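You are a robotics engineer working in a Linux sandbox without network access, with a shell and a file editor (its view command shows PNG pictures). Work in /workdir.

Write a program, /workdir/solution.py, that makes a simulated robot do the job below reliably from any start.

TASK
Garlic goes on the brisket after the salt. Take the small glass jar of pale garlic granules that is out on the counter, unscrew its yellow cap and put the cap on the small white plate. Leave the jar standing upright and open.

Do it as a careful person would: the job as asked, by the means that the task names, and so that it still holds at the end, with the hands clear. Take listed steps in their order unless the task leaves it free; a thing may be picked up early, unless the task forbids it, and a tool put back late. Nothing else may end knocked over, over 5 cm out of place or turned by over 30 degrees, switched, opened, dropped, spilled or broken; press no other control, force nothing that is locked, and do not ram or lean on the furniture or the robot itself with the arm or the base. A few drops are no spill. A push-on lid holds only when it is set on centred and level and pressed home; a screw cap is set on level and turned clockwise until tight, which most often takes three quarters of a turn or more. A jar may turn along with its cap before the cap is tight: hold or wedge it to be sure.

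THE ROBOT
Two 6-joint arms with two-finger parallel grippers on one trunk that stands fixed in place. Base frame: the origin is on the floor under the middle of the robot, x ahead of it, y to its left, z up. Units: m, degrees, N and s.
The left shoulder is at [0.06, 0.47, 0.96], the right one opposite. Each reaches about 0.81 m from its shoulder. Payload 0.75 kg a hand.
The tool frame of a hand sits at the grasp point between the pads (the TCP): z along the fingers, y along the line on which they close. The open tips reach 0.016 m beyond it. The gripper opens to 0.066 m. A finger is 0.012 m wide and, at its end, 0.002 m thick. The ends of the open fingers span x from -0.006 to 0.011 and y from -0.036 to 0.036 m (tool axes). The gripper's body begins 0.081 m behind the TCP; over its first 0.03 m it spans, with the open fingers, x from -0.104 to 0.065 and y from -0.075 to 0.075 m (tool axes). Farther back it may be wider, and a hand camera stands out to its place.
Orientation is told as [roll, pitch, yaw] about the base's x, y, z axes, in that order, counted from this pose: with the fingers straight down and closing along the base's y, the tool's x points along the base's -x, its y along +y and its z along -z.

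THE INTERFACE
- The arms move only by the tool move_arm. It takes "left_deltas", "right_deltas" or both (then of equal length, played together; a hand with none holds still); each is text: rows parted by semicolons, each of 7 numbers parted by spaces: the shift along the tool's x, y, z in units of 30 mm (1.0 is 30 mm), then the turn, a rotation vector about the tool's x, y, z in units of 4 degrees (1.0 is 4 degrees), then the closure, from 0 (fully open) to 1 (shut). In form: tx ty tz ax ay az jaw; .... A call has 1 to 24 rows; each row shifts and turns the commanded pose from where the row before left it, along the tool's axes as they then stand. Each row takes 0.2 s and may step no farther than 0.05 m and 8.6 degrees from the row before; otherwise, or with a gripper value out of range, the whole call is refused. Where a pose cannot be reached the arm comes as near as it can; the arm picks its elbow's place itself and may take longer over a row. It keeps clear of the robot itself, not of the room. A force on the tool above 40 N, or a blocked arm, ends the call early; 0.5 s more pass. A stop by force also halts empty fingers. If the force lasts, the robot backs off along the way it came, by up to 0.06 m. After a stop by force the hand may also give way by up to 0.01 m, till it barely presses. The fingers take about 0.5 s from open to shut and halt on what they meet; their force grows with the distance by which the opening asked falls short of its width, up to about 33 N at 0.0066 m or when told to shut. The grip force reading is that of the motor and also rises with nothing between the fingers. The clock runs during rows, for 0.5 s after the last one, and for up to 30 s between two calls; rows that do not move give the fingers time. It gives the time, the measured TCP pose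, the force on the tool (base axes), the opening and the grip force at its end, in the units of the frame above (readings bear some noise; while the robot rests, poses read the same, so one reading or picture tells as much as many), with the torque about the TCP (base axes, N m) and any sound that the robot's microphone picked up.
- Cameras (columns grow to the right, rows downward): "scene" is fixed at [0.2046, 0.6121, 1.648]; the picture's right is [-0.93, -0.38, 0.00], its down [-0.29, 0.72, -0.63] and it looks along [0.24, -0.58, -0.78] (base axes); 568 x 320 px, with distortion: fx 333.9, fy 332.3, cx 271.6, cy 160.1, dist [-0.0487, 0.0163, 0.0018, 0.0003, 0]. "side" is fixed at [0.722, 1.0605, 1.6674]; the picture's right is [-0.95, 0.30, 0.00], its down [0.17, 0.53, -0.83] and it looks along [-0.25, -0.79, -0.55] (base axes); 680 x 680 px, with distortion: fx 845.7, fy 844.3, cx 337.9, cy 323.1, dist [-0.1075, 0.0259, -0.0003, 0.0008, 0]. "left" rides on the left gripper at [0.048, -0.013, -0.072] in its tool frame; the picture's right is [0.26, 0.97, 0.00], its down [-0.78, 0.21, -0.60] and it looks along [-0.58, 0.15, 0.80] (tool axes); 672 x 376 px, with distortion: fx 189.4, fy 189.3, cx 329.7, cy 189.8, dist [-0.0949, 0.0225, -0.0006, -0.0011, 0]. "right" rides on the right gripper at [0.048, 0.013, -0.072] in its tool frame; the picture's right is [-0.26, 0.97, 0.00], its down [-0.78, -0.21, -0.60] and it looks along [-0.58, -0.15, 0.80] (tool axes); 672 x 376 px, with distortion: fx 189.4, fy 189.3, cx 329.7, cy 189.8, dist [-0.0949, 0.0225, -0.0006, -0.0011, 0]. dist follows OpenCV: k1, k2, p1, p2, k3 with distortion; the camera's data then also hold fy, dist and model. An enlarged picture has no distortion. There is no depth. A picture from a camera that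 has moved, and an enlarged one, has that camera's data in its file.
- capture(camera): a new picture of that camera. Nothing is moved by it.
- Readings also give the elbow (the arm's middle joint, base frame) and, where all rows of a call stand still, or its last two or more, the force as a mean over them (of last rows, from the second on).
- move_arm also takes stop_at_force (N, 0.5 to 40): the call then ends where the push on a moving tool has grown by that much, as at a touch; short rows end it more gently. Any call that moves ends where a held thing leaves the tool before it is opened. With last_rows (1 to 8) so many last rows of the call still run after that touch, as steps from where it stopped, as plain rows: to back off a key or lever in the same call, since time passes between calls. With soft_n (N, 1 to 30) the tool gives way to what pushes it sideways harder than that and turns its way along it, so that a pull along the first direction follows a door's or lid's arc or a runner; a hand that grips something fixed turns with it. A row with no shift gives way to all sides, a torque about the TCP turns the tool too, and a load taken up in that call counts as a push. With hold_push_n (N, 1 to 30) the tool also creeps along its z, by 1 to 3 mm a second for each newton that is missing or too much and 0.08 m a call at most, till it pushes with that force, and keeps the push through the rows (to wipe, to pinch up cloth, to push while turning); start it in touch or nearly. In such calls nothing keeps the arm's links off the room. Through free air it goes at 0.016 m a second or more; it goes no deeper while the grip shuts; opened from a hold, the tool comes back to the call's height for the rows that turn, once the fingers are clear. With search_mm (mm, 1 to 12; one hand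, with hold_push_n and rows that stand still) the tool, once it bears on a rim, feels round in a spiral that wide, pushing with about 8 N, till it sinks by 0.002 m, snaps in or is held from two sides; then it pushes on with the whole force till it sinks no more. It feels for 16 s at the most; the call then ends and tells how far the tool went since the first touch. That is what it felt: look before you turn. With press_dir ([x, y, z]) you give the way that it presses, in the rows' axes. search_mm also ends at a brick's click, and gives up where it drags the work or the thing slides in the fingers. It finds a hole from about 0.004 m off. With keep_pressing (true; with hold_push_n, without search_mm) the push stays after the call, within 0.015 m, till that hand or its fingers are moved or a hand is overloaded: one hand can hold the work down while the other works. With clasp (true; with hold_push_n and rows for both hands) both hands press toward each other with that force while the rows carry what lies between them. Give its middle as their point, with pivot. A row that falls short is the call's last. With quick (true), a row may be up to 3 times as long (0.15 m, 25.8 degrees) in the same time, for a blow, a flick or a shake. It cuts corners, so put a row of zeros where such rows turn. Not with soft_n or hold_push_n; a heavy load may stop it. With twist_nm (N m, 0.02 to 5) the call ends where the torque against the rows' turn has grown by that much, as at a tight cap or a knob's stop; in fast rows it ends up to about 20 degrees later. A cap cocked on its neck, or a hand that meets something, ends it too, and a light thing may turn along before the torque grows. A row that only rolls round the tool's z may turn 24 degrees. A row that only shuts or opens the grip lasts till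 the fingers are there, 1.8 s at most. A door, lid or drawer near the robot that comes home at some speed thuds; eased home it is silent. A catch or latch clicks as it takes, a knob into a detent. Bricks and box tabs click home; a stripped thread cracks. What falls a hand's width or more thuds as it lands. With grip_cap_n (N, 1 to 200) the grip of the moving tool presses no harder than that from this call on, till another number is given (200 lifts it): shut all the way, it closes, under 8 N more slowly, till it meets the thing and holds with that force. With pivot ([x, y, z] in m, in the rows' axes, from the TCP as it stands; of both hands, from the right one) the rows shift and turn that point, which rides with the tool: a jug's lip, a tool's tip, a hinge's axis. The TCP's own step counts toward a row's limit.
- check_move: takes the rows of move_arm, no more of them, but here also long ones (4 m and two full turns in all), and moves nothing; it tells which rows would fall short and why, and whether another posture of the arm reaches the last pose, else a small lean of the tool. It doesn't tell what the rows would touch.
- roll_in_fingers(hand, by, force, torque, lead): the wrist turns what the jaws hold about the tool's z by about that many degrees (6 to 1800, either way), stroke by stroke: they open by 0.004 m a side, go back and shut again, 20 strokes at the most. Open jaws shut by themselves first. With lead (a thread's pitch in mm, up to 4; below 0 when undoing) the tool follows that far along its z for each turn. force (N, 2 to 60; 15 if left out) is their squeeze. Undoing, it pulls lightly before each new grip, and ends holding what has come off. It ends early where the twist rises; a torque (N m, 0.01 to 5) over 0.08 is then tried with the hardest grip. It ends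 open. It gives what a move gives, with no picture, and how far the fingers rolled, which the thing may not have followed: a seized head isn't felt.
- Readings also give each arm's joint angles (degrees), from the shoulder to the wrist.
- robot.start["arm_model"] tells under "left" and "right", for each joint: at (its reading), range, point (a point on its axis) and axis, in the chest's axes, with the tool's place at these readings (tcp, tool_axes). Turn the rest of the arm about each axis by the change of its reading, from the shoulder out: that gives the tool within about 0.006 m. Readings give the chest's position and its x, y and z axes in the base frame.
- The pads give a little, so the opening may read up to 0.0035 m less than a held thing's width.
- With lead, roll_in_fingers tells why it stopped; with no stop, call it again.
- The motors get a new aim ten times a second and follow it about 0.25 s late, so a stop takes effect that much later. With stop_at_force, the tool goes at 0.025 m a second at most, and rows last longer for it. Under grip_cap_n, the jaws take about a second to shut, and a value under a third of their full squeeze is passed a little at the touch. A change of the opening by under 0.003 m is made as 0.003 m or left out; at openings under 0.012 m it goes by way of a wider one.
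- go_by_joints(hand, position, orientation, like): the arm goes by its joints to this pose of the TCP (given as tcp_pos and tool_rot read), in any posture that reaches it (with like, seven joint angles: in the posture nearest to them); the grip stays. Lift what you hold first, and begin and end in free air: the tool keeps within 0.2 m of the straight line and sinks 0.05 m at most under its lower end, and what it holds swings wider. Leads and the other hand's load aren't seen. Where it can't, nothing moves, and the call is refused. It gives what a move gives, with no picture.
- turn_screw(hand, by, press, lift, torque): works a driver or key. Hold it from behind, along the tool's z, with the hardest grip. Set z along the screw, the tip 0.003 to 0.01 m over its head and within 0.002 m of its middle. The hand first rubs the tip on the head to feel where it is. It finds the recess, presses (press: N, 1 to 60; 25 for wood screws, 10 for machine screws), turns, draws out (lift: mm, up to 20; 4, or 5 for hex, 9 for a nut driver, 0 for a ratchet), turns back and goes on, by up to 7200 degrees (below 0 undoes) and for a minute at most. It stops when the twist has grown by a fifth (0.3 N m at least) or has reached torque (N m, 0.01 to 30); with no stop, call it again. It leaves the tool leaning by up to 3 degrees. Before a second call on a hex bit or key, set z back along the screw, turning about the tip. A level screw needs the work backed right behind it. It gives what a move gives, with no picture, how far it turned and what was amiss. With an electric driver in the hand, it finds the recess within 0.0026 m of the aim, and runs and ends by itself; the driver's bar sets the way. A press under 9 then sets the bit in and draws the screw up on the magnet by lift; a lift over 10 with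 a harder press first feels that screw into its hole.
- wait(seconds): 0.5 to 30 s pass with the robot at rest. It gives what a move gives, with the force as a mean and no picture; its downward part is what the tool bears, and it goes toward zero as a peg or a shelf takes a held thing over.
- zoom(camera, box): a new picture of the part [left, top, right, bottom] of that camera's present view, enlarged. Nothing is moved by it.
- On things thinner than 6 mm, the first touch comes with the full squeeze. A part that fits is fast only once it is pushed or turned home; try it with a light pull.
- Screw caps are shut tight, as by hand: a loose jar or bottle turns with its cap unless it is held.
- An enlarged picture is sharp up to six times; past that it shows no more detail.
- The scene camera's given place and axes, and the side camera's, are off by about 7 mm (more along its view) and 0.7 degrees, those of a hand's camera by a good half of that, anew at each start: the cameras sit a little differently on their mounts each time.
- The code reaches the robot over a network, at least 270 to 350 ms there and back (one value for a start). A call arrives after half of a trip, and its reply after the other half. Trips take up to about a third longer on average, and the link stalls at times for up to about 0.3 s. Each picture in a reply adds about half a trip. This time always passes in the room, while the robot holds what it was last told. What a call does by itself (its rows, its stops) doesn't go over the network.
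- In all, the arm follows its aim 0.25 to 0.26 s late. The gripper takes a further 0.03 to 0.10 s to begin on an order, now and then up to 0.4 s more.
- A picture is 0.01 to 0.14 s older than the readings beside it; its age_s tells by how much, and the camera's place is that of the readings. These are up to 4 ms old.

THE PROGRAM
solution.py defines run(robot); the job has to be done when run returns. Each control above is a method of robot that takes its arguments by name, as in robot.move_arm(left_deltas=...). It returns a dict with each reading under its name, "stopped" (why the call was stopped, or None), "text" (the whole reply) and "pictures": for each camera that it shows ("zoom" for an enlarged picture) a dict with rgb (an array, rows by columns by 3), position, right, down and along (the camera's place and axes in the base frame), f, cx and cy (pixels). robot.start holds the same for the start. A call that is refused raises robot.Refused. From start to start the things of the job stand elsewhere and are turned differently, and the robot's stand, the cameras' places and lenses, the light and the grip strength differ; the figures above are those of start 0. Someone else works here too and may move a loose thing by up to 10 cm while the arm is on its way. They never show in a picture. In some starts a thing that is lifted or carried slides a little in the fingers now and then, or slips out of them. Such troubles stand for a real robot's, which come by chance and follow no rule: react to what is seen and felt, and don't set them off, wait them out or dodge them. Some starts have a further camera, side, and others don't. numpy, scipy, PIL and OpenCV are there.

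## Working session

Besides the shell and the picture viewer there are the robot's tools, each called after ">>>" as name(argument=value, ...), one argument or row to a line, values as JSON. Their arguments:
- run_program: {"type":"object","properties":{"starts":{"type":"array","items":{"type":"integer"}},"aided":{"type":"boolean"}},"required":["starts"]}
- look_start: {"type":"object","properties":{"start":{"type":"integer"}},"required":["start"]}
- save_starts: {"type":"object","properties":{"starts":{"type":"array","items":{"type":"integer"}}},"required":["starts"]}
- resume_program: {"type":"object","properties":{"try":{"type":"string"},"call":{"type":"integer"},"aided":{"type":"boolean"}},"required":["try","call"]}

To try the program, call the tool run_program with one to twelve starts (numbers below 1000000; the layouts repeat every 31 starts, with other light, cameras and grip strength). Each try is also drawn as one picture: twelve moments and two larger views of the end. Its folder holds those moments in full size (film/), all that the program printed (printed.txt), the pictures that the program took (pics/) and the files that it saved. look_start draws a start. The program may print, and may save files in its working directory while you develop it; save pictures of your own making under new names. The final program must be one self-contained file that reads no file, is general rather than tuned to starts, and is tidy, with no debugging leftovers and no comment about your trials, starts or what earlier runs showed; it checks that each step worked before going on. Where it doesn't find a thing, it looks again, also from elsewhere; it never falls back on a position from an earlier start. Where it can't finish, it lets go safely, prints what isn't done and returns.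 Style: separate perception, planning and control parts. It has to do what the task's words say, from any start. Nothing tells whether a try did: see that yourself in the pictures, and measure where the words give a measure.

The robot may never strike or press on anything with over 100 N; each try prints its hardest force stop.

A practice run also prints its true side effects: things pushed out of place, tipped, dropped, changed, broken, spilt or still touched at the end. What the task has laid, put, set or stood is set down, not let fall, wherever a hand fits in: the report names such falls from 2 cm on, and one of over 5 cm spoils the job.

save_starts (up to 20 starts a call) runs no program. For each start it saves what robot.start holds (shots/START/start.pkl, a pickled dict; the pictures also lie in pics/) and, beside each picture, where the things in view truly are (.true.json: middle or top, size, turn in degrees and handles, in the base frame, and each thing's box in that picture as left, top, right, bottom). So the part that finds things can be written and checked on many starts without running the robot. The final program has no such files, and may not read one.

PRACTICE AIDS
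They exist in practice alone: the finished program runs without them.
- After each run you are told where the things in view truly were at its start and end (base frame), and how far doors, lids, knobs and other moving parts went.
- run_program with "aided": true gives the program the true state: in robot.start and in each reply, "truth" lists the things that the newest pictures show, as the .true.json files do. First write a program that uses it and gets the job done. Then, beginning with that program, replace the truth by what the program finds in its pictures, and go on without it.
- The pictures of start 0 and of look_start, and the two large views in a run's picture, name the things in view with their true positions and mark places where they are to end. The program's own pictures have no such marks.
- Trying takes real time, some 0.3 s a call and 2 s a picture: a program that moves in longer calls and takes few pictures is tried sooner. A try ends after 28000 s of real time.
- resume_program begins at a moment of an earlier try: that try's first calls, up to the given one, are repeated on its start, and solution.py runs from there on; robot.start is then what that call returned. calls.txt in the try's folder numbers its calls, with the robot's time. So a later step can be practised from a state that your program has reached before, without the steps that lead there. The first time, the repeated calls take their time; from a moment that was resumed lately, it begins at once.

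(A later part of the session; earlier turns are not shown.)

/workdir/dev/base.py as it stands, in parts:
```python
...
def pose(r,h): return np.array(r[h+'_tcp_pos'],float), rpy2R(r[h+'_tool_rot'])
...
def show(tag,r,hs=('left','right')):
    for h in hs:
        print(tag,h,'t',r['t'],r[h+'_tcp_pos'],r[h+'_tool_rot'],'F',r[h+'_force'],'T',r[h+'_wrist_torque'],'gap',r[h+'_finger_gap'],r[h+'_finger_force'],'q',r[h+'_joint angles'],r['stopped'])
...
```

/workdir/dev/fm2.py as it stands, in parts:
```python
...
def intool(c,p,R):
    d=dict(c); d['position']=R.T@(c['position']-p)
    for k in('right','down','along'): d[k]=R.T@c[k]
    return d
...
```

View /workdir/pics/t.png

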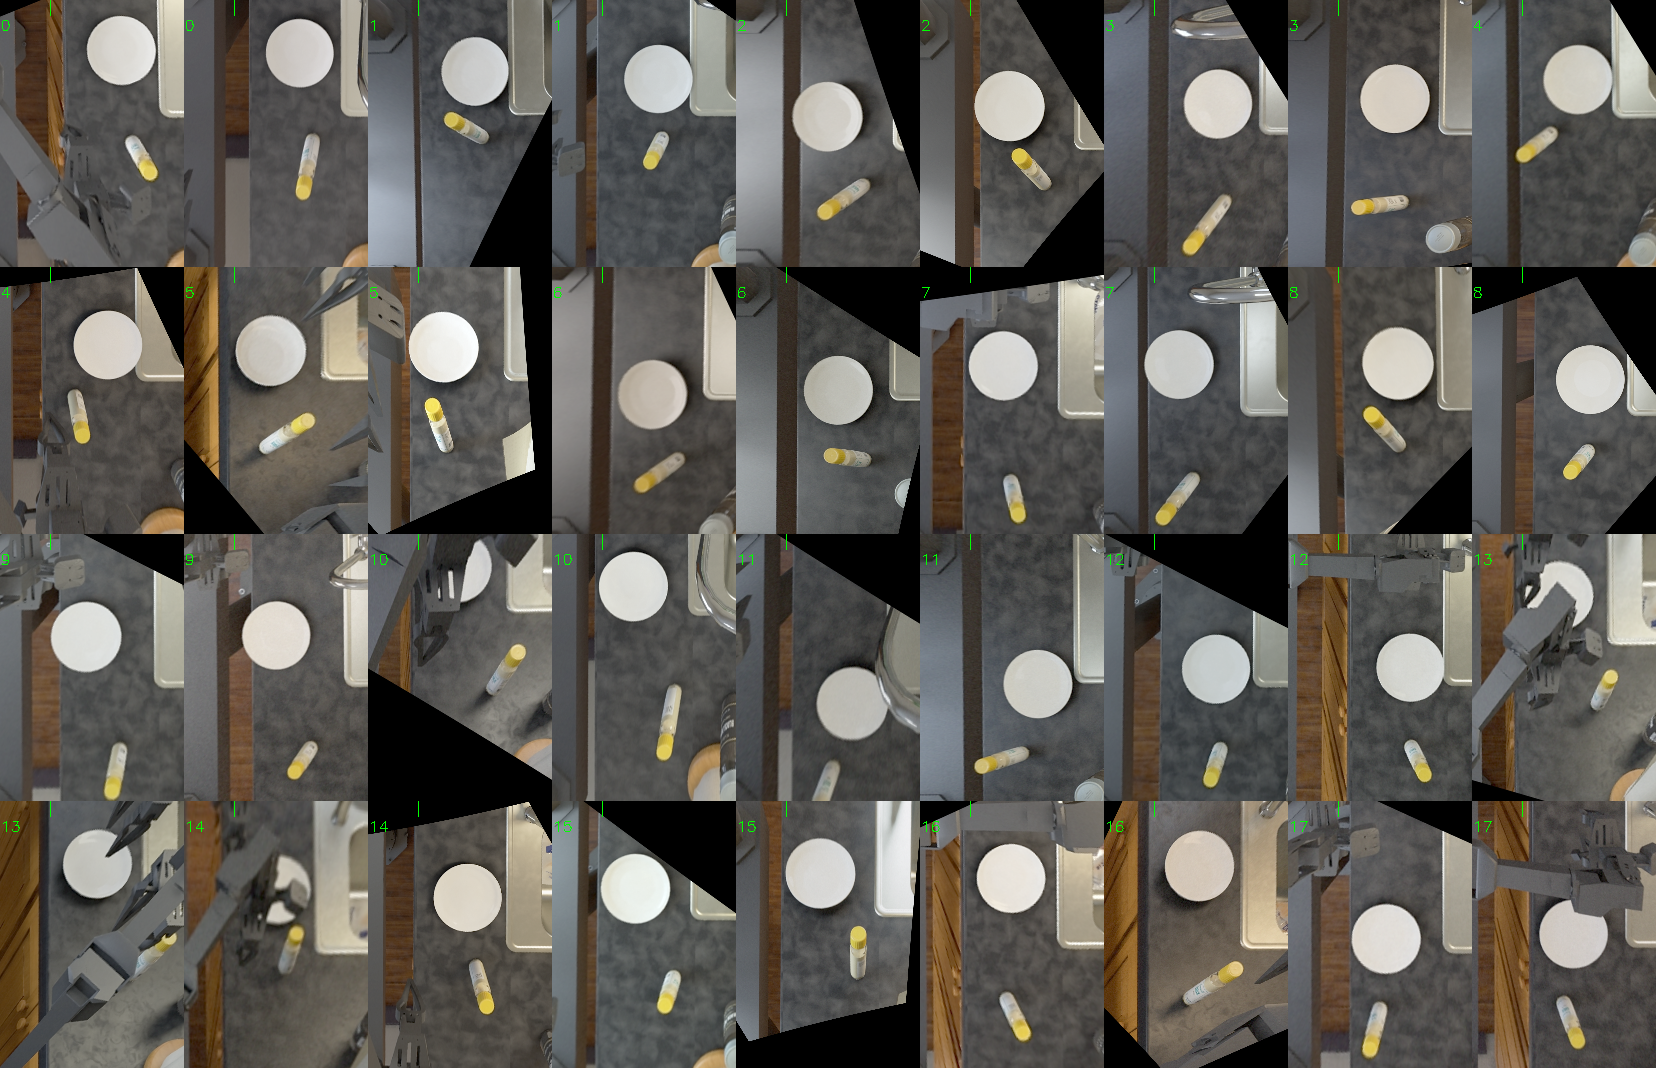

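```bash
mkdir -p /workdir/src; cd /workdir; cat > src/10_head.py <<'E'
"""Open the jar of garlic granules and put its cap on the small white plate.

The right hand takes the jar from the side and holds it, just over the counter, where
the left hand can get above it. The left hand unscrews the cap stroke by stroke and sets
it on the plate, and the right hand stands the jar up again. The arms' readings are off
by some degrees, so every grip is guided by the gripping hand's own camera.
"""
from collections import namedtuple

import cv2
import numpy as np
from scipy.optimize import least_squares
from scipy.spatial.transform import Rotation

# Lengths are in metres and angles in degrees.
UP = np.array([0.0, 0.0, 1.0])
COUNTER_Z = 0.91
WORK_AREA = ((0.24, 0.74), (-0.46, 0.54))   # the stretch of counter before the robot (x, y)
JAR_RADIUS = 0.0215
CAP_HEIGHT = 0.094                          # of the cap's middle over the jar's foot
CAP_RADIUS = 0.0195
CAP_HALF = 0.009
PLATE_RADIUS = 0.099
PLATE_RIM = 0.02
PLATE_FLOOR = 0.005


def unit(vector):
    return vector / np.linalg.norm(vector, axis=-1, keepdims=True)


def turn(axis, degrees):
    return Rotation.from_rotvec(unit(np.asarray(axis, float)) * np.radians(degrees)).as_matrix()


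def angle_between(a, b):
    return np.degrees(np.arccos(np.clip(unit(a) @ unit(b), -1.0, 1.0)))


def heading(degrees):
    return np.array([np.cos(np.radians(degrees)), np.sin(np.radians(degrees)), 0.0])


def bearing(vector):
    return np.degrees(np.arctan2(vector[1], vector[0]))


def across(vector, axis):
    """The part of a vector that is square to a unit axis."""
    return vector - axis * (vector @ axis)


Pose = namedtuple("Pose", "place axes")     # axes: the tool's x, y and z as columns
Cap = namedtuple("Cap", "centre axis")      # axis: unit vector out of the cap's top


E
cat > src/20_perception.py <<'E'
# ------------------------------------------------------------------------------------
# Perception
# ------------------------------------------------------------------------------------

class View:
    """A picture and its camera, in the base frame; shift corrects the camera's place."""

    def __init__(self, picture, shift=0.0):
        self.rgb = np.asarray(picture["rgb"], np.float32)
        self.origin = np.array(picture["position"], float) + shift
        self.axes = np.array([picture["right"], picture["down"], picture["along"]], float)
        self.focal = np.array([picture["f"], picture.get("fy", picture["f"])], float)
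        self.middle = np.array([picture["cx"], picture["cy"]], float)
        self.lens = np.array(picture.get("dist", np.zeros(5)), float)
        self.size = np.array(self.rgb.shape[1::-1])

    def _distort(self, flat):
        k1, k2, p1, p2, k3 = self.lens
        x, y = flat[..., 0], flat[..., 1]
        r2 = x * x + y * y
        gain = 1 + r2 * (k1 + r2 * (k2 + r2 * k3))
        return np.stack([x * gain + 2 * p1 * x * y + p2 * (r2 + 2 * x * x),
                         y * gain + 2 * p2 * x * y + p1 * (r2 + 2 * y * y)], -1)

    def project(self, points):
        local = (points - self.origin) @ self.axes.T
        flat = np.clip(local[..., :2] / np.maximum(local[..., 2:], 1e-6), -5, 5)
        return self._distort(flat) * self.focal + self.middle

    def ray(self, pixel):
        seen = (np.asarray(pixel, float) - self.middle) / self.focal
        flat = seen.copy()
        for _ in range(20):
            flat += seen - self._distort(flat)
        return unit(np.append(flat, 1.0) @ self.axes)

    def shows(self, pixels):
        return np.all((pixels > 1) & (pixels < self.size - 2), axis=-1)

    def normals(self, points, tangents):
        """Pixels of points on edges, and the edges' normals in the picture."""
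        pixels = self.project(points)
        along = unit(self.project(points + 1e-4 * tangents) - pixels + 1e-12)
        return pixels, np.stack([-along[..., 1], along[..., 0]], -1)

    def from_above(self, height, step):
        """The work area as a map (rows along y), taking all that shows to lie at a height."""
        xs, ys = (np.arange(low, high, step) for low, high in WORK_AREA)
        pixels = self.project(np.stack(np.broadcast_arrays(xs, ys[:, None], height), -1))
        return sample(self.rgb, pixels), self.shows(pixels), xs, ys


def sample(image, pixels):
    pixels = pixels.astype(np.float32)
    return cv2.remap(image, pixels[..., 0], pixels[..., 1], cv2.INTER_LINEAR,
                     borderMode=cv2.BORDER_REPLICATE)


def gradient(image, blur):
    smooth = cv2.GaussianBlur(image, (0, 0), blur)
    return np.stack([cv2.Sobel(smooth, -1, 1, 0), cv2.Sobel(smooth, -1, 0, 1)], -1) / 8


def log_brightness(rgb):
    return np.log(rgb.mean(-1) + 12)


def slope_across(slopes, pixels, normals):
    return (sample(slopes, pixels) * normals).sum(-1)


def grid(*ranges):
    return np.stack(np.meshgrid(*ranges, indexing="ij"), -1).reshape(-1, len(ranges))


# The straight edges of a finger, in mm: tool x, distance outward from its tip, tool z.
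FINGER_EDGES = np.array([
    [[9.5, 0.0, 15.7], [-1.1, 0.0, 15.9]],
    [[-1.1, 0.0, 15.9], [-22.9, 6.1, -45.0]],
    [[9.5, 0.0, 15.7], [18.6, 5.1, -35.0]],
    [[9.5, -0.3, 15.7], [17.7, 22.7, -30.0]],
    [[2.6, 1.8, -2.3], [10.5, 5.8, -42.0]],
    [[2.6, 1.8, -2.3], [-14.6, 6.6, -50.0]]]) / 1000


def camera_mount_error(view, tool, gap):
    """Where a hand's camera truly sits (tool axes), from how its open fingers show."""
    start, end = FINGER_EDGES[:, :1] + [0, gap / 2, 0], FINGER_EDGES[:, 1:] + [0, gap / 2, 0]
    points = (start + (end - start) * np.linspace(0.15, 0.85, 9)[:, None]).reshape(-1, 3)
    tangents = np.repeat(unit(end - start)[:, 0], 9, axis=0)
    points, tangents = (np.vstack([a, a * [1, -1, 1]]) @ tool.axes.T for a in (points, tangents))
    points += tool.place
    _, normals = view.normals(points, tangents)
    best = np.zeros(3)
    for blur, span, step in ((2.5, 0.008, 0.001), (1.0, 0.0015, 0.0003)):
        steps = np.arange(-span, span + step / 2, step)
        shifts = best + grid(steps, steps, 2.5 * steps) @ view.axes
        slopes = gradient(log_brightness(view.rgb), blur)
        strength = np.abs(slope_across(slopes, view.project(points - shifts[:, None]), normals))
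        best = shifts[np.sqrt(strength).mean(1).argmax()]
    return tool.axes.T @ best


def yellowness(rgb):
    return np.minimum(rgb[..., 0], rgb[..., 1]) - rgb[..., 2]


def yellow_blobs(view):
    """The middle and the area of the convex hull of each patch of the cap's colour."""
    red, green, blue = np.moveaxis(cv2.GaussianBlur(view.rgb, (0, 0), 0.7), -1, 0)
    spread = red - blue
    hue = (green - blue) / np.maximum(spread, 1)
    mask = (spread > 0.5 * red) & (spread > 28) & (hue > 0.64) & (hue < 1.02)
    mask = cv2.morphologyEx(mask.astype(np.uint8), cv2.MORPH_OPEN, np.ones((3, 3), np.uint8))
    mask = cv2.morphologyEx(mask, cv2.MORPH_CLOSE, np.ones((5, 5), np.uint8))
    blobs = []
    for contour in cv2.findContours(mask, cv2.RETR_EXTERNAL, cv2.CHAIN_APPROX_SIMPLE)[0]:
        hull = cv2.convexHull(contour)
        moments = cv2.moments(hull)
        if moments["m00"] > 20:
            middle = np.array([moments["m10"], moments["m01"]]) / moments["m00"]
            blobs.append((middle, moments["m00"] + cv2.arcLength(hull, True) / 2))
    return blobs


def cylinder_points(view, cap, radius, heights, arcs):
    """Points and tangents on a cylinder about the cap's axis. An arc counts from the side
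    that faces the camera; at -1 and 1 the wall turns out of sight."""
    toward = across(view.origin - cap.centre, cap.axis)
    limit = np.arccos(min(radius / np.linalg.norm(toward), 0.99))
    front = unit(toward)
    side = np.cross(cap.axis, front)
    heights, arcs = (a.reshape(-1, 1) for a in np.broadcast_arrays(heights, arcs))
    angles = np.sign(arcs) * np.interp(np.abs(arcs), [0, 1, 2], [0, limit, np.pi])
    outward = np.cos(angles) * front + np.sin(angles) * side
    return cap.centre + radius * outward + heights * cap.axis, np.cross(cap.axis, outward)


def wall_outline(view, cap, radius, heights):
    points, _ = cylinder_points(view, cap, radius, heights, np.array([[-1.0], [1.0]]))
    return points, np.broadcast_to(cap.axis, points.shape)


def cap_outline(view, cap):
    """Points and tangents round the yellow that a camera sees of the cap."""
    near = np.linspace(-0.85, 0.85, 15)
    far = np.concatenate([np.linspace(1.15, 1.97, 10), np.linspace(-1.97, -1.15, 10)])
    shows_top = (view.origin - cap.centre) @ cap.axis > CAP_HALF
    parts = [cylinder_points(view, cap, CAP_RADIUS, -CAP_HALF, near),
             cylinder_points(view, cap, CAP_RADIUS - 0.0014, CAP_HALF - 0.0004,
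                             far if shows_top else near),
             wall_outline(view, cap, CAP_RADIUS - 0.0005, np.linspace(-0.005, 0.006, 5))]
    return tuple(np.vstack(part) for part in zip(*parts))


def body_outline(view, cap):
    return wall_outline(view, cap, JAR_RADIUS, np.linspace(0.008, 0.07, 16) - CAP_HEIGHT)


def cap_area(view, cap):
    pixels = view.project(cap_outline(view, cap)[0]).astype(np.float32)
    return cv2.contourArea(cv2.convexHull(pixels))


def in_work_area(point):
    return all(low < value < high for value, (low, high) in zip(point, WORK_AREA))


def caps_at_height(view, height):
    """Places of cap-sized yellow patches at a known height, the best in size first."""
    found = []
    for pixel, area in yellow_blobs(view):
        ray = view.ray(pixel)
        if ray[2] < -0.2:
            centre = view.origin + ray * (height - view.origin[2]) / ray[2]
            misfit = abs(np.log(area / cap_area(view, Cap(centre, UP))))
            if in_work_area(centre) and misfit < 0.8:
                found.append((misfit, centre))
    return [centre for _, centre in sorted(found, key=lambda entry: entry[0])]


def has_pale_body(view, cap):
    """Whether what stands under a cap is light and of little colour, as garlic is."""
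    points, _ = cylinder_points(view, cap, JAR_RADIUS, np.linspace(0.015, 0.07, 8) - CAP_HEIGHT,
                                np.linspace(-0.5, 0.5, 5)[:, None])
    colours = sample(view.rgb, view.project(points)[None])[0]
    pale = (colours.min(1) > 0.5 * colours.max(1)) & (colours.max(1) > 70)
    return pale.mean() > 0.5


def find_jar(view):
    """The foot of the closed garlic jar on the counter, or None."""
    for centre in caps_at_height(view, COUNTER_Z + CAP_HEIGHT):
        if has_pale_body(view, Cap(centre, UP)):
            return centre - CAP_HEIGHT * UP
    return None


def tilted(axis, by):
    """An axis leant by two small angles (radians) in directions square to it."""
    first = unit(np.cross(axis, np.eye(3)[np.abs(axis).argmin()]))
    return unit(axis + by[0] * first + by[1] * np.cross(axis, first))


def nearest_edges(view, slopes, outline, reach, inside=None):
    """The strongest edge within reach (pixels) across each outline point: its pixel, its
    normal and a weight. With inside given, only a fall away from that point counts."""
    pixels, normals = view.normals(*outline)
    if inside is not None:
        normals *= np.sign(((pixels - view.project(inside)) * normals).sum(1))[:, None]
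    steps = np.arange(-reach, reach + 0.01, 0.25)
    probes = pixels[:, None] + normals[:, None] * steps[:, None]
    slope = slope_across(slopes, probes, normals[:, None])
    strength = np.abs(slope) if inside is None else -slope
    peaks = strength.argmax(1)
    found = probes[np.arange(len(probes)), peaks]
    weights = np.clip(strength.max(1) / max(np.median(strength.max(1)), 1e-6), 0, 1)
    return found, normals, weights * view.shows(found) * (peaks > 0) * (peaks < len(steps) - 1)


def refine_cap(view, cap, likely_axis, reach, colour_slopes, body_slopes=None):
    """One round of fitting the outlines to the picture's edges: (cap, share that fits)."""
    outlines = [cap_outline]
    edges = [nearest_edges(view, colour_slopes, cap_outline(view, cap), reach, cap.centre)]
    if body_slopes is not None:
        outlines.append(body_outline)
        edges.append(nearest_edges(view, body_slopes, body_outline(view, cap), reach))
    found, normals, weights = (np.concatenate(part) for part in zip(*edges))

    def changed(change):
        return Cap(cap.centre + change[:3] / 1000, tilted(cap.axis, np.radians(change[3:])))

    def gaps(trial):
        points = np.vstack([outline(view, trial)[0] for outline in outlines])
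        return ((view.project(points) - found) * normals).sum(1)

    def residuals(change):
        trial = changed(change)
        return np.concatenate([gaps(trial) * weights, np.degrees(trial.axis - likely_axis) / 6])

    best = changed(least_squares(residuals, np.zeros(5), loss="cauchy",
                                 f_scale=max(0.7, reach / 5), max_nfev=8).x)
    fits = (np.abs(gaps(best)) < 1.5) & (weights > 0.25)
    return best, fits[:len(edges[0][0])].mean()


def lean_of_body(view, cap, body_slopes):
    """The axis through the cap along which the jar's walls show most clearly."""
    def clarity(axis):
        pixels, normals = view.normals(*body_outline(view, Cap(cap.centre, axis)))
        strength = np.abs(slope_across(body_slopes, pixels[None], normals))[0]
        return (np.sqrt(strength) * view.shows(pixels)).mean()

    leans = np.radians(np.arange(-9.0, 9.1, 1.0))
    return max((tilted(cap.axis, by) for by in grid(leans, leans)), key=clarity)


def measure_cap(view, expected, tolerance, on_jar=True):
    """The cap's pose from a close picture, or None if no cap is near the expected one."""
    guesses = []
    for pixel, area in yellow_blobs(view):
        ray, distance = view.ray(pixel), 0.12
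        for _ in range(4):
            trial = Cap(view.origin + ray * distance, expected.axis)
            distance = np.clip(distance * np.sqrt(cap_area(view, trial) / area), 0.04, 2.0)
        guesses.append(Cap(view.origin + ray * distance, expected.axis))
    guesses.sort(key=lambda guess: np.linalg.norm(guess.centre - expected.centre))
    colour_slopes = gradient(yellowness(view.rgb), 1.0)
    for cap in guesses[:2]:
        if np.linalg.norm(cap.centre - expected.centre) > tolerance + 0.03:
            break
        width = np.sqrt(cap_area(view, cap))
        for reach in (width / 5, width / 12, 3):
            cap, share = refine_cap(view, cap, expected.axis, max(reach, 3), colour_slopes)
        if on_jar:
            body_slopes = gradient(log_brightness(view.rgb), 1.2)
            cap = Cap(cap.centre, lean_of_body(view, Cap(cap.centre, expected.axis), body_slopes))
            for reach in (3, 2):
                cap, share = refine_cap(view, cap, expected.axis, reach, colour_slopes, body_slopes)
        if share > 0.5 and np.linalg.norm(cap.centre - expected.centre) < tolerance:
            return cap
    return None


def find_plate(view):
    """The middle of the plate's foot and the share of its rim that shows, or None."""
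    step, height = 0.003, COUNTER_Z + PLATE_RIM
    top, shown, xs, ys = view.from_above(height, step)
    smooth = cv2.GaussianBlur(top, (0, 0), 1.0)
    white = ((smooth.min(-1) > 0.72 * smooth.max(-1)) & (smooth.min(-1) > 95) & shown)
    slopes = gradient(log_brightness(top), 1.3)
    slopes /= np.linalg.norm(slopes, axis=-1, keepdims=True) + 0.03
    slopes *= (cv2.dilate(white.astype(np.uint8), np.ones((5, 5), np.uint8)) * shown)[..., None]
    offsets = np.stack(np.meshgrid(np.arange(-40, 41), np.arange(-40, 41)), -1) * step
    radii = np.linalg.norm(offsets, axis=-1)
    inward = -offsets / np.maximum(radii, step)[..., None]
    best = (0.0, None, None)

    def correlate(image, kernel):
        return cv2.filter2D(image.astype(np.float32), -1, kernel.astype(np.float32),
                            borderType=cv2.BORDER_CONSTANT)

    disc = radii < 0.085
    filled = correlate(white, disc / disc.sum())
    for radius in PLATE_RADIUS * np.arange(0.91, 1.1, 0.03):
        ring = np.exp(-((radii - radius) / step) ** 2)
        ring /= ring.sum()
        rim = sum(correlate(slopes[..., i], ring * inward[..., i]) for i in (0, 1)) * (filled > 0.2)
        if rim.max() > best[0]:
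            best = (rim.max(), np.unravel_index(rim.argmax(), rim.shape), radius)
    share, cell, radius = best
    if share < 0.3:
        return None
    return np.array([xs[cell[1]], ys[cell[0]], COUNTER_Z]), share


def find_counter_edge(view, jar):
    """The x of the counter's front edge: the first long line from the jar toward the robot."""
    top, shown, xs, ys = view.from_above(COUNTER_Z, 0.002)
    change = np.sqrt(sum(gradient(np.log(top[..., i] + 12), 1.0)[..., 0] ** 2 for i in range(3)))
    rows = np.abs(ys - jar[1]) < 0.2
    change = cv2.dilate(change * shown, np.ones((1, 3), np.uint8))[rows]
    line = (change > 0.035).sum(0) / np.maximum(shown[rows].sum(0), 100)
    columns = np.flatnonzero((line > 0.6) & (xs < jar[0] - JAR_RADIUS - 0.015))
    return xs[columns[-1]] if len(columns) else None


E
cat > dev/t_far.py <<'E'
import sys,glob,json,pickle,time
exec(open('/workdir/src/10_head.py').read()+open('/workdir/src/20_perception.py').read())
np.set_printoptions(suppress=True,precision=3,linewidth=200)
ej=[];ep=[];ee=[]
for f in sorted(glob.glob('shots/*/start.pkl'),key=lambda f:int(f.split('/')[1])):
    s=int(f.split('/')[1]); d=pickle.load(open(f,'rb')); T={}
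    for g in glob.glob(f'shots/{s}/pics/*.true.json'):
        for t in json.load(open(g))['things']: T[t['name']]=t
    J=np.array(T['spice jar']['centre']); P=np.array(T['side plate']['centre']); out=[]
    for cam in('scene','side'):
        if cam not in d['pictures']: continue
        v=View(d['pictures'][cam]); j=find_jar(v); p=find_plate(v); e=find_counter_edge(v,j) if j is not None else None
        a=np.linalg.norm((j-J)[:2]) if j is not None else np.nan; b=np.linalg.norm((p[0]-P)[:2]) if p else np.nan
        ej.append(a); ep.append(b); out.append('%s j %.3f p %.3f(%.2f) e %s'%(cam,a,b,p[1] if p else 0,e and round(e-j[0]+J[0],3)))
    print(s,' | '.join(out))
print(np.nanpercentile(ej,[50,90,100]),np.nanpercentile(ep,[50,90,100]))
E
time python3 dev/t_far.py
```

```text
0 scene j 0.019 p 0.013(0.92) e 0.39 | side j 0.010 p 0.009(0.93) e 0.487
1 scene j 0.015 p 0.013(0.91) e 0.301 | side j 0.002 p 0.001(0.91) e 0.293
2 scene j 0.011 p 0.009(0.90) e 0.344 | side j 0.002 p 0.004(0.93) e 0.484
3 scene j 0.005 p 0.008(0.92) e 0.463 | side j 0.014 p 0.012(0.92) e 0.338
4 scene j 0.014 p 0.010(0.89) e 0.294 | side j 0.006 p 0.007(0.90) e 0.339
5 scene j 0.003 p 0.004(0.92) e 0.291 | side j 0.009 p 0.011(0.92) e 0.342
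6 scene j 0.010 p 0.005(0.89) e 0.346 | side j 0.003 p 0.005(0.92) e 0.342
7 scene j 0.009 p 0.006(0.92) e 0.334 | side j 0.000 p 0.004(0.92) e 0.292
8 scene j 0.021 p 0.029(0.92) e 0.393 | side j 0.001 p 0.004(0.92) e 0.341
9 scene j 0.020 p 0.012(0.92) e 0.34 | side j 0.024 p 0.022(0.92) e 0.447
10 scene j 0.002 p 0.012(0.39) e 0.346 | side j 0.004 p 0.006(0.93) e 0.292
11 scene j 0.047 p 0.034(0.86) e 0.418 | side j 0.006 p 0.002(0.92) e 0.34
12 scene j 0.021 p 0.020(0.92) e 0.342 | side j 0.006 p 0.006(0.91) e 0.344
13 scene j 0.012 p 0.013(0.55) e 0.419 | side j 0.011 p 0.012(0.85) e 0.294
14 scene j 0.019 p 0.021(0.37) e 0.396 | side j 0.003 p 0.006(0.93) e 0.346
15 scene j 0.012 p 0.007(0.92) e 0.328 | side j 0.002 p 0.004(0.92) e 0.426
16 scene j 0.003 p 0.003(0.92) e 0.291 | side j 0.005 p 0.004(0.91) e 0.293
17 scene j 0.011 p 0.007(0.92) e 0.386 | side j 0.009 p 0.008(0.77) e 0.356
18 scene j 0.016 p nan(0.00) e 0.288 | side j 0.021 p 0.015(0.52) e 0.291
19 scene j 0.007 p 0.009(0.70) e 0.345 | side j 0.025 p 0.036(0.93) e 0.486
20 scene j 0.022 p 0.015(0.93) e 0.291 | side j 0.005 p 0.008(0.92) e 0.291
21 scene j 0.019 p 0.020(0.91) e 0.389 | side j 0.002 p 0.004(0.92) e 0.392
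22 scene j 0.013 p 0.014(0.92) e 0.292 | side j 0.004 p 0.002(0.93) e 0.444
23 scene j 0.013 p 0.019(0.38) e 0.341 | side j 0.002 p 0.002(0.93) e 0.333
24 scene j 0.014 p 0.011(0.82) e 0.343 | side j 0.007 p 0.002(0.91) e 0.341
25 scene j 0.020 p 0.018(0.70) e 0.449 | side j 0.018 p 0.017(0.93) e 0.343
26 scene j 0.042 p 0.034(0.92) e 0.386 | side j 0.015 p 0.013(0.93) e 0.343
27 scene j 0.007 p 0.004(0.92) e 0.34 | side j 0.006 p 0.004(0.91) e 0.342
28 scene j 0.008 p 0.009(0.93) e 0.294 | side j 0.003 p 0.005(0.91) e 0.291
29 scene j 0.014 p 0.014(0.91) e 0.292 | side j 0.017 p 0.015(0.88) e 0.292
30 scene j 0.018 p 0.024(0.93) e 0.331 | side j 0.010 p 0.005(0.73) e 0.292
31 scene j 0.007 p 0.010(0.92) e 0.487 | side j 0.017 p 0.013(0.92) e 0.395
32 scene j 0.004 p 0.008(0.90) e 0.341 | side j 0.011 p 0.007(0.91) e 0.295
33 scene j 0.027 p 0.020(0.92) e 0.337 | side j 0.003 p 0.002(0.92) e 0.482
34 scene j 0.009 p 0.010(0.91) e 0.346 | side j 0.015 p 0.014(0.92) e 0.448
35 scene j 0.007 p 0.005(0.89) e 0.291 | side j 0.006 p 0.005(0.91) e 0.292
36 scene j 0.016 p 0.005(0.82) e 0.301 | side j 0.017 p 0.024(0.67) e 0.334
37 scene j 0.008 p 0.007(0.93) e 0.382 | side j 0.003 p 0.002(0.91) e 0.342
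38 scene j 0.012 p 0.006(0.86) e 0.325 | side j 0.005 p 0.005(0.81) e 0.292
39 scene j 0.013 p 0.017(0.92) e 0.343 | side j 0.018 p 0.015(0.92) e 0.344
[0.01  0.021 0.047] [0.009 0.02  0.036]
real	0m32.940s
user	0m28.947s
sys	0m4.087s
```

```bash
cd /workdir; python3 - <<'E'
s=open('src/20_perception.py').read()
i=s.index('def find_counter_edge')
s=s[:i]+'''def find_counter_edge(view, jar):
    """The x of the counter's front edge: the first long line from the jar toward the robot."""
    top, shown, xs, ys = view.from_above(COUNTER_Z, 0.002)
    change = cv2.Sobel(cv2.GaussianBlur(np.log(top + 12), (0, 0), 1.0), -1, 1, 0) / 8
    rows = np.flatnonzero(np.abs(ys - jar[1] - 0.05) < 0.3)[::3, None]
    columns = np.flatnonzero(xs < jar[0] - JAR_RADIUS - 0.015)
    line = np.zeros(len(columns))
    for slant in np.linspace(-0.03, 0.03, 7):
        slanted = np.maximum(columns + np.rint(slant * (rows - rows.mean())).astype(int), 0)
        strip = change[rows, slanted] * shown[rows, slanted, None]
        line = np.maximum(line, np.abs(np.median(strip, axis=0)).max(-1))
    edges = columns[line > 0.022]
    return xs[edges[-1]] if len(edges) else None


'''
open('src/20_perception.py','w').write(s)
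E
python3 dev/t_far.py | awk '{printf "%s:%s,%s ", $1, $8, $NF}'; echo
cat > dev/t_near.py <<'E'
import sys,glob,json,pickle,time
exec(open('/workdir/src/10_head.py').read()+open('/workdir/src/20_perception.py').read())
sys.path.insert(0,'/workdir/dev'); import base
np.set_printoptions(suppress=True,precision=1,linewidth=200)
ims=[]
for f in sorted(glob.glob('runs/005_*/geo.pkl')):
    o=pickle.load(open(f,'rb')); s=int(f.split('start')[1].split('/')[0]); d=pickle.load(open(f'shots/{s}/start.pkl','rb'))
    for h in('left','right'):
        p,gap,c=o[h,0.0]; t=time.time(); e=camera_mount_error(View(c),Pose(*p),gap); t=time.time()-t
        e2=camera_mount_error(View(d['pictures'][h]),Pose(*base.pose(d,h)),d[h+'_finger_gap'])
        print(s,h,e*1e3,e2*1e3,end=' ')
    p,c=o['jar']; v=View(c,p[1]@e); C=np.array([t for t in o['truth'] if t['name']=='lid'][0]['centre'])
    t=time.time(); cap=measure_cap(v,Cap(C,UP),0.05); print('cap',cap and ((cap.centre-C)*1e3,np.degrees(p[1].T@np.cross(cap.axis,UP))),round(time.time()-t,2))
    im=cv2.resize(c['rgb'][:,:,::-1],None,fx=2,fy=2,interpolation=cv2.INTER_CUBIC); im=(255*(im/255.)**.6).astype('uint8')
    if cap:
        for u,w in (v.project(np.vstack([cap_outline(v,cap)[0],body_outline(v,cap)[0]]))+.5)*2: cv2.circle(im,(int(u),int(w)),1,(0,0,255),-1)
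    ims.append(im[:520,400:860])
cv2.imwrite('pics/t.png',np.vstack([np.hstack(ims[:4]),np.hstack(ims[4:])]))
E
python3 dev/t_near.py
```

```text
0:0.338,0.341 1:0.299,0.291 2:0.34,0.336 3:0.343,0.338 4:0.294,0.287 5:0.287,0.286 6:0.346,0.34 7:0.288,0.29 8:0.337,0.339 9:0.336,0.341 10:0.284,0.288 11:0.34,0.34 12:0.34,0.34 13:0.289,0.292 14:0.294,0.292 15:0.29,0.288 16:0.287,0.293 17:0.338,0.338 18:0.286,0.285 19:0.291,0.286 20:0.289,0.289 21:0.339,0.338 22:0.29,0.288 23:0.287,0.285 24:0.339,0.339 25:0.343,0.341 26:0.328,0.339 27:0.338,0.338 28:0.29,0.289 29:0.29,0.29 30:0.287,0.288 31:0.341,0.341 32:0.285,0.291 33:0.333,0.338 34:0.344,0.342 35:0.289,0.288 36:0.299,0.288 37:0.336,0.34 38:0.285,0.288 39:0.343,0.342 [0.01:,0.036] 
12 left [ 3.5 -1.7 -2.5] [ 4.2 -1.1 -2. ] 12 right [-3.7 -0.4 -1.8] [-2.6 -0.7 -0.7] cap (array([-8.6,  4.6, -7.3]), array([ 0.3, -2.1, -1.1])) 0.58
13 left [ 4.  -0.8  1.2] [ 3.6 -0.7  0.6] 13 right [-1.5 -2.5  0.6] [-2.4 -2.   1. ] cap (array([-16.1,  10.9, -15. ]), array([ 0.3, -5.8, -1.1])) 0.63
18 left [ 2.8  3.  -2.6] [ 3.4  3.2 -2.2] 18 right [-3.  -2.5  3.6] [-1.9 -2.9  3.4] cap None 0.6
22 left [-3.2 -0.2  3.1] [-3.7 -0.1  1.4] 22 right [ 6.3 -0.1 -5.8] [ 5.5  0.7 -6.2] cap (array([-4.6,  2.8, -1.2]), array([-1.2, -1.1,  4.4])) 0.6
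25 left [-1.7 -3.3 -1.6] [-2.6 -4.1 -2.9] 25 right [-2.8 -1.8  9.2] [-4.2 -0.4  8.4] cap None 0.55
3 left [ 1.9 -0.2 -0.8] [ 0.9 -0.6 -1.4] 3 right [-3.4  5.   3.8] [-4.3  6.4  3.2] cap (array([ 20. , -17.3,  14.2]), array([ 0.8,  3. , -2.8])) 0.62
5 left [ 3.5 -2.  -1.2] [ 3.  -1.8 -0.6] 5 right [ 7.3 -1.2 -8.4] [ 7.3 -0.5 -9.2] cap None 0.58
8 left [-2.4  2.7 -4.4] [-2.   3.3 -4.9] 8 right [-8.   1.7  8.3] [-6.8  1.3  6.9] cap (array([ 11. , -13.8,   5. ]), array([ 0.5,  0. , -1.7])) 0.57
```

View /workdir/pics/t.png

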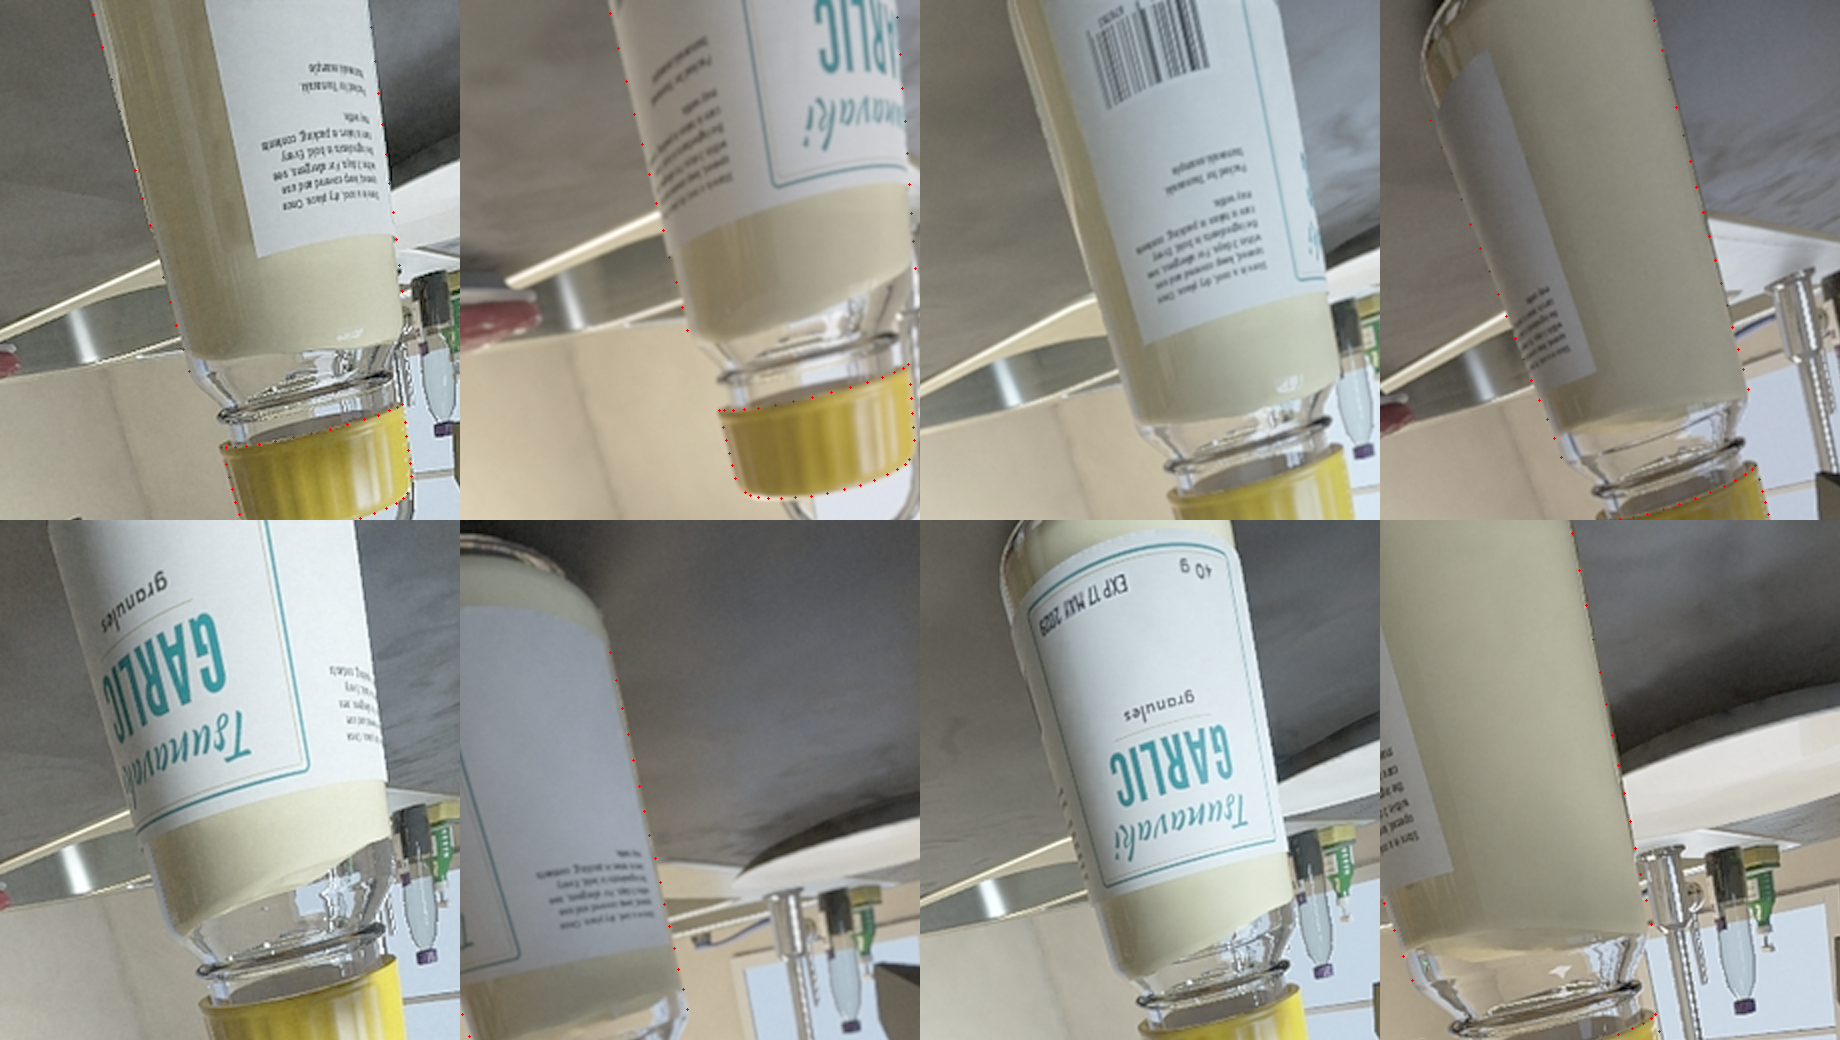

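```bash
cd /workdir; cat > dev/t_near2.py <<'E'
import sys,glob,json,pickle,time
exec(open('/workdir/src/10_head.py').read()+open('/workdir/src/20_perception.py').read())
np.set_printoptions(suppress=True,precision=1,linewidth=200)
ims=[]
for f in sorted(glob.glob('runs/005_*/geo.pkl')):
    o=pickle.load(open(f,'rb')); s=int(f.split('start')[1].split('/')[0])
    p,gap,c=o['right',0.0]; e=camera_mount_error(View(c),Pose(*p),gap)
    p,c=o['jar']; v=View(c,p[1]@e); C=np.array([t for t in o['truth'] if t['name']=='lid'][0]['centre'])
    bl=yellow_blobs(v); px,area=max(bl,key=lambda b:b[1]); ray=v.ray(px); dist=.12
    for _ in range(4): dist*=np.sqrt(cap_area(v,Cap(v.origin+ray*dist,UP))/area)
    cap=Cap(v.origin+ray*dist,UP); c0=cap; cs=gradient(yellowness(v.rgb),1.0); w=np.sqrt(area)
    for reach in (w/5,w/12,3): cap,share=refine_cap(v,cap,UP,reach,cs)
    print(s,len(bl),(c0.centre-C)*1e3,(cap.centre-C)*1e3,np.degrees(p[1].T@np.cross(cap.axis,UP)),share)
    k=3; u0,v0=(px-[75,60]).astype(int)
    y=np.clip(yellowness(v.rgb)*2,0,255).astype('uint8')
    for src in (c['rgb'][:,:,::-1],np.dstack([y]*3)):
        im=cv2.resize(src[v0:v0+110,u0:u0+150],None,fx=k,fy=k,interpolation=cv2.INTER_CUBIC)
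        for u,w in (v.project(cap_outline(v,cap)[0])+.5-[u0,v0])*k: cv2.circle(im,(int(u),int(w)),1,(0,0,255),-1)
        ims.append(im)
cv2.imwrite('pics/t.png',np.vstack([np.hstack(ims[i*4:i*4+4]) for i in range(4)]))
E
python3 dev/t_near2.py
```

```text
12 1 [-8.4  6.6 -5.3] [-9.   3.4 -8. ] [ 0.4 -3.6 -1.6] 0.775
13 3 [ -3.2  32.4 -10.1] [-16.   11.6 -14.8] [ 0.3 -5.2 -1. ] 0.725
18 2 [10.7 34.3 12.5] [23.7 58.7 22.5] [ 1.9  5.6 -7.2] 0.5
22 1 [-2.7 10.   3.7] [-5.1  1.6 -2. ] [-0.8 -2.5  3.1] 0.775
25 2 [-6.7  2.7 -3.3] [-6.9 -0.1 -6.9] [ 0.3 -3.4 -1.2] 0.775
3 1 [ 22.7 -15.1  19.3] [ 21.  -16.4  15.5] [ 0.5  5.6 -1.8] 0.75
5 2 [15.7 30.5 13.2] [32.3 55.5 24. ] [ 1.9  7.1 -7.5] 0.675
8 2 [ 13.2 -12.5   8.9] [ 10.6 -14.5   4.4] [ 0.7 -1.  -2.5] 0.675
```

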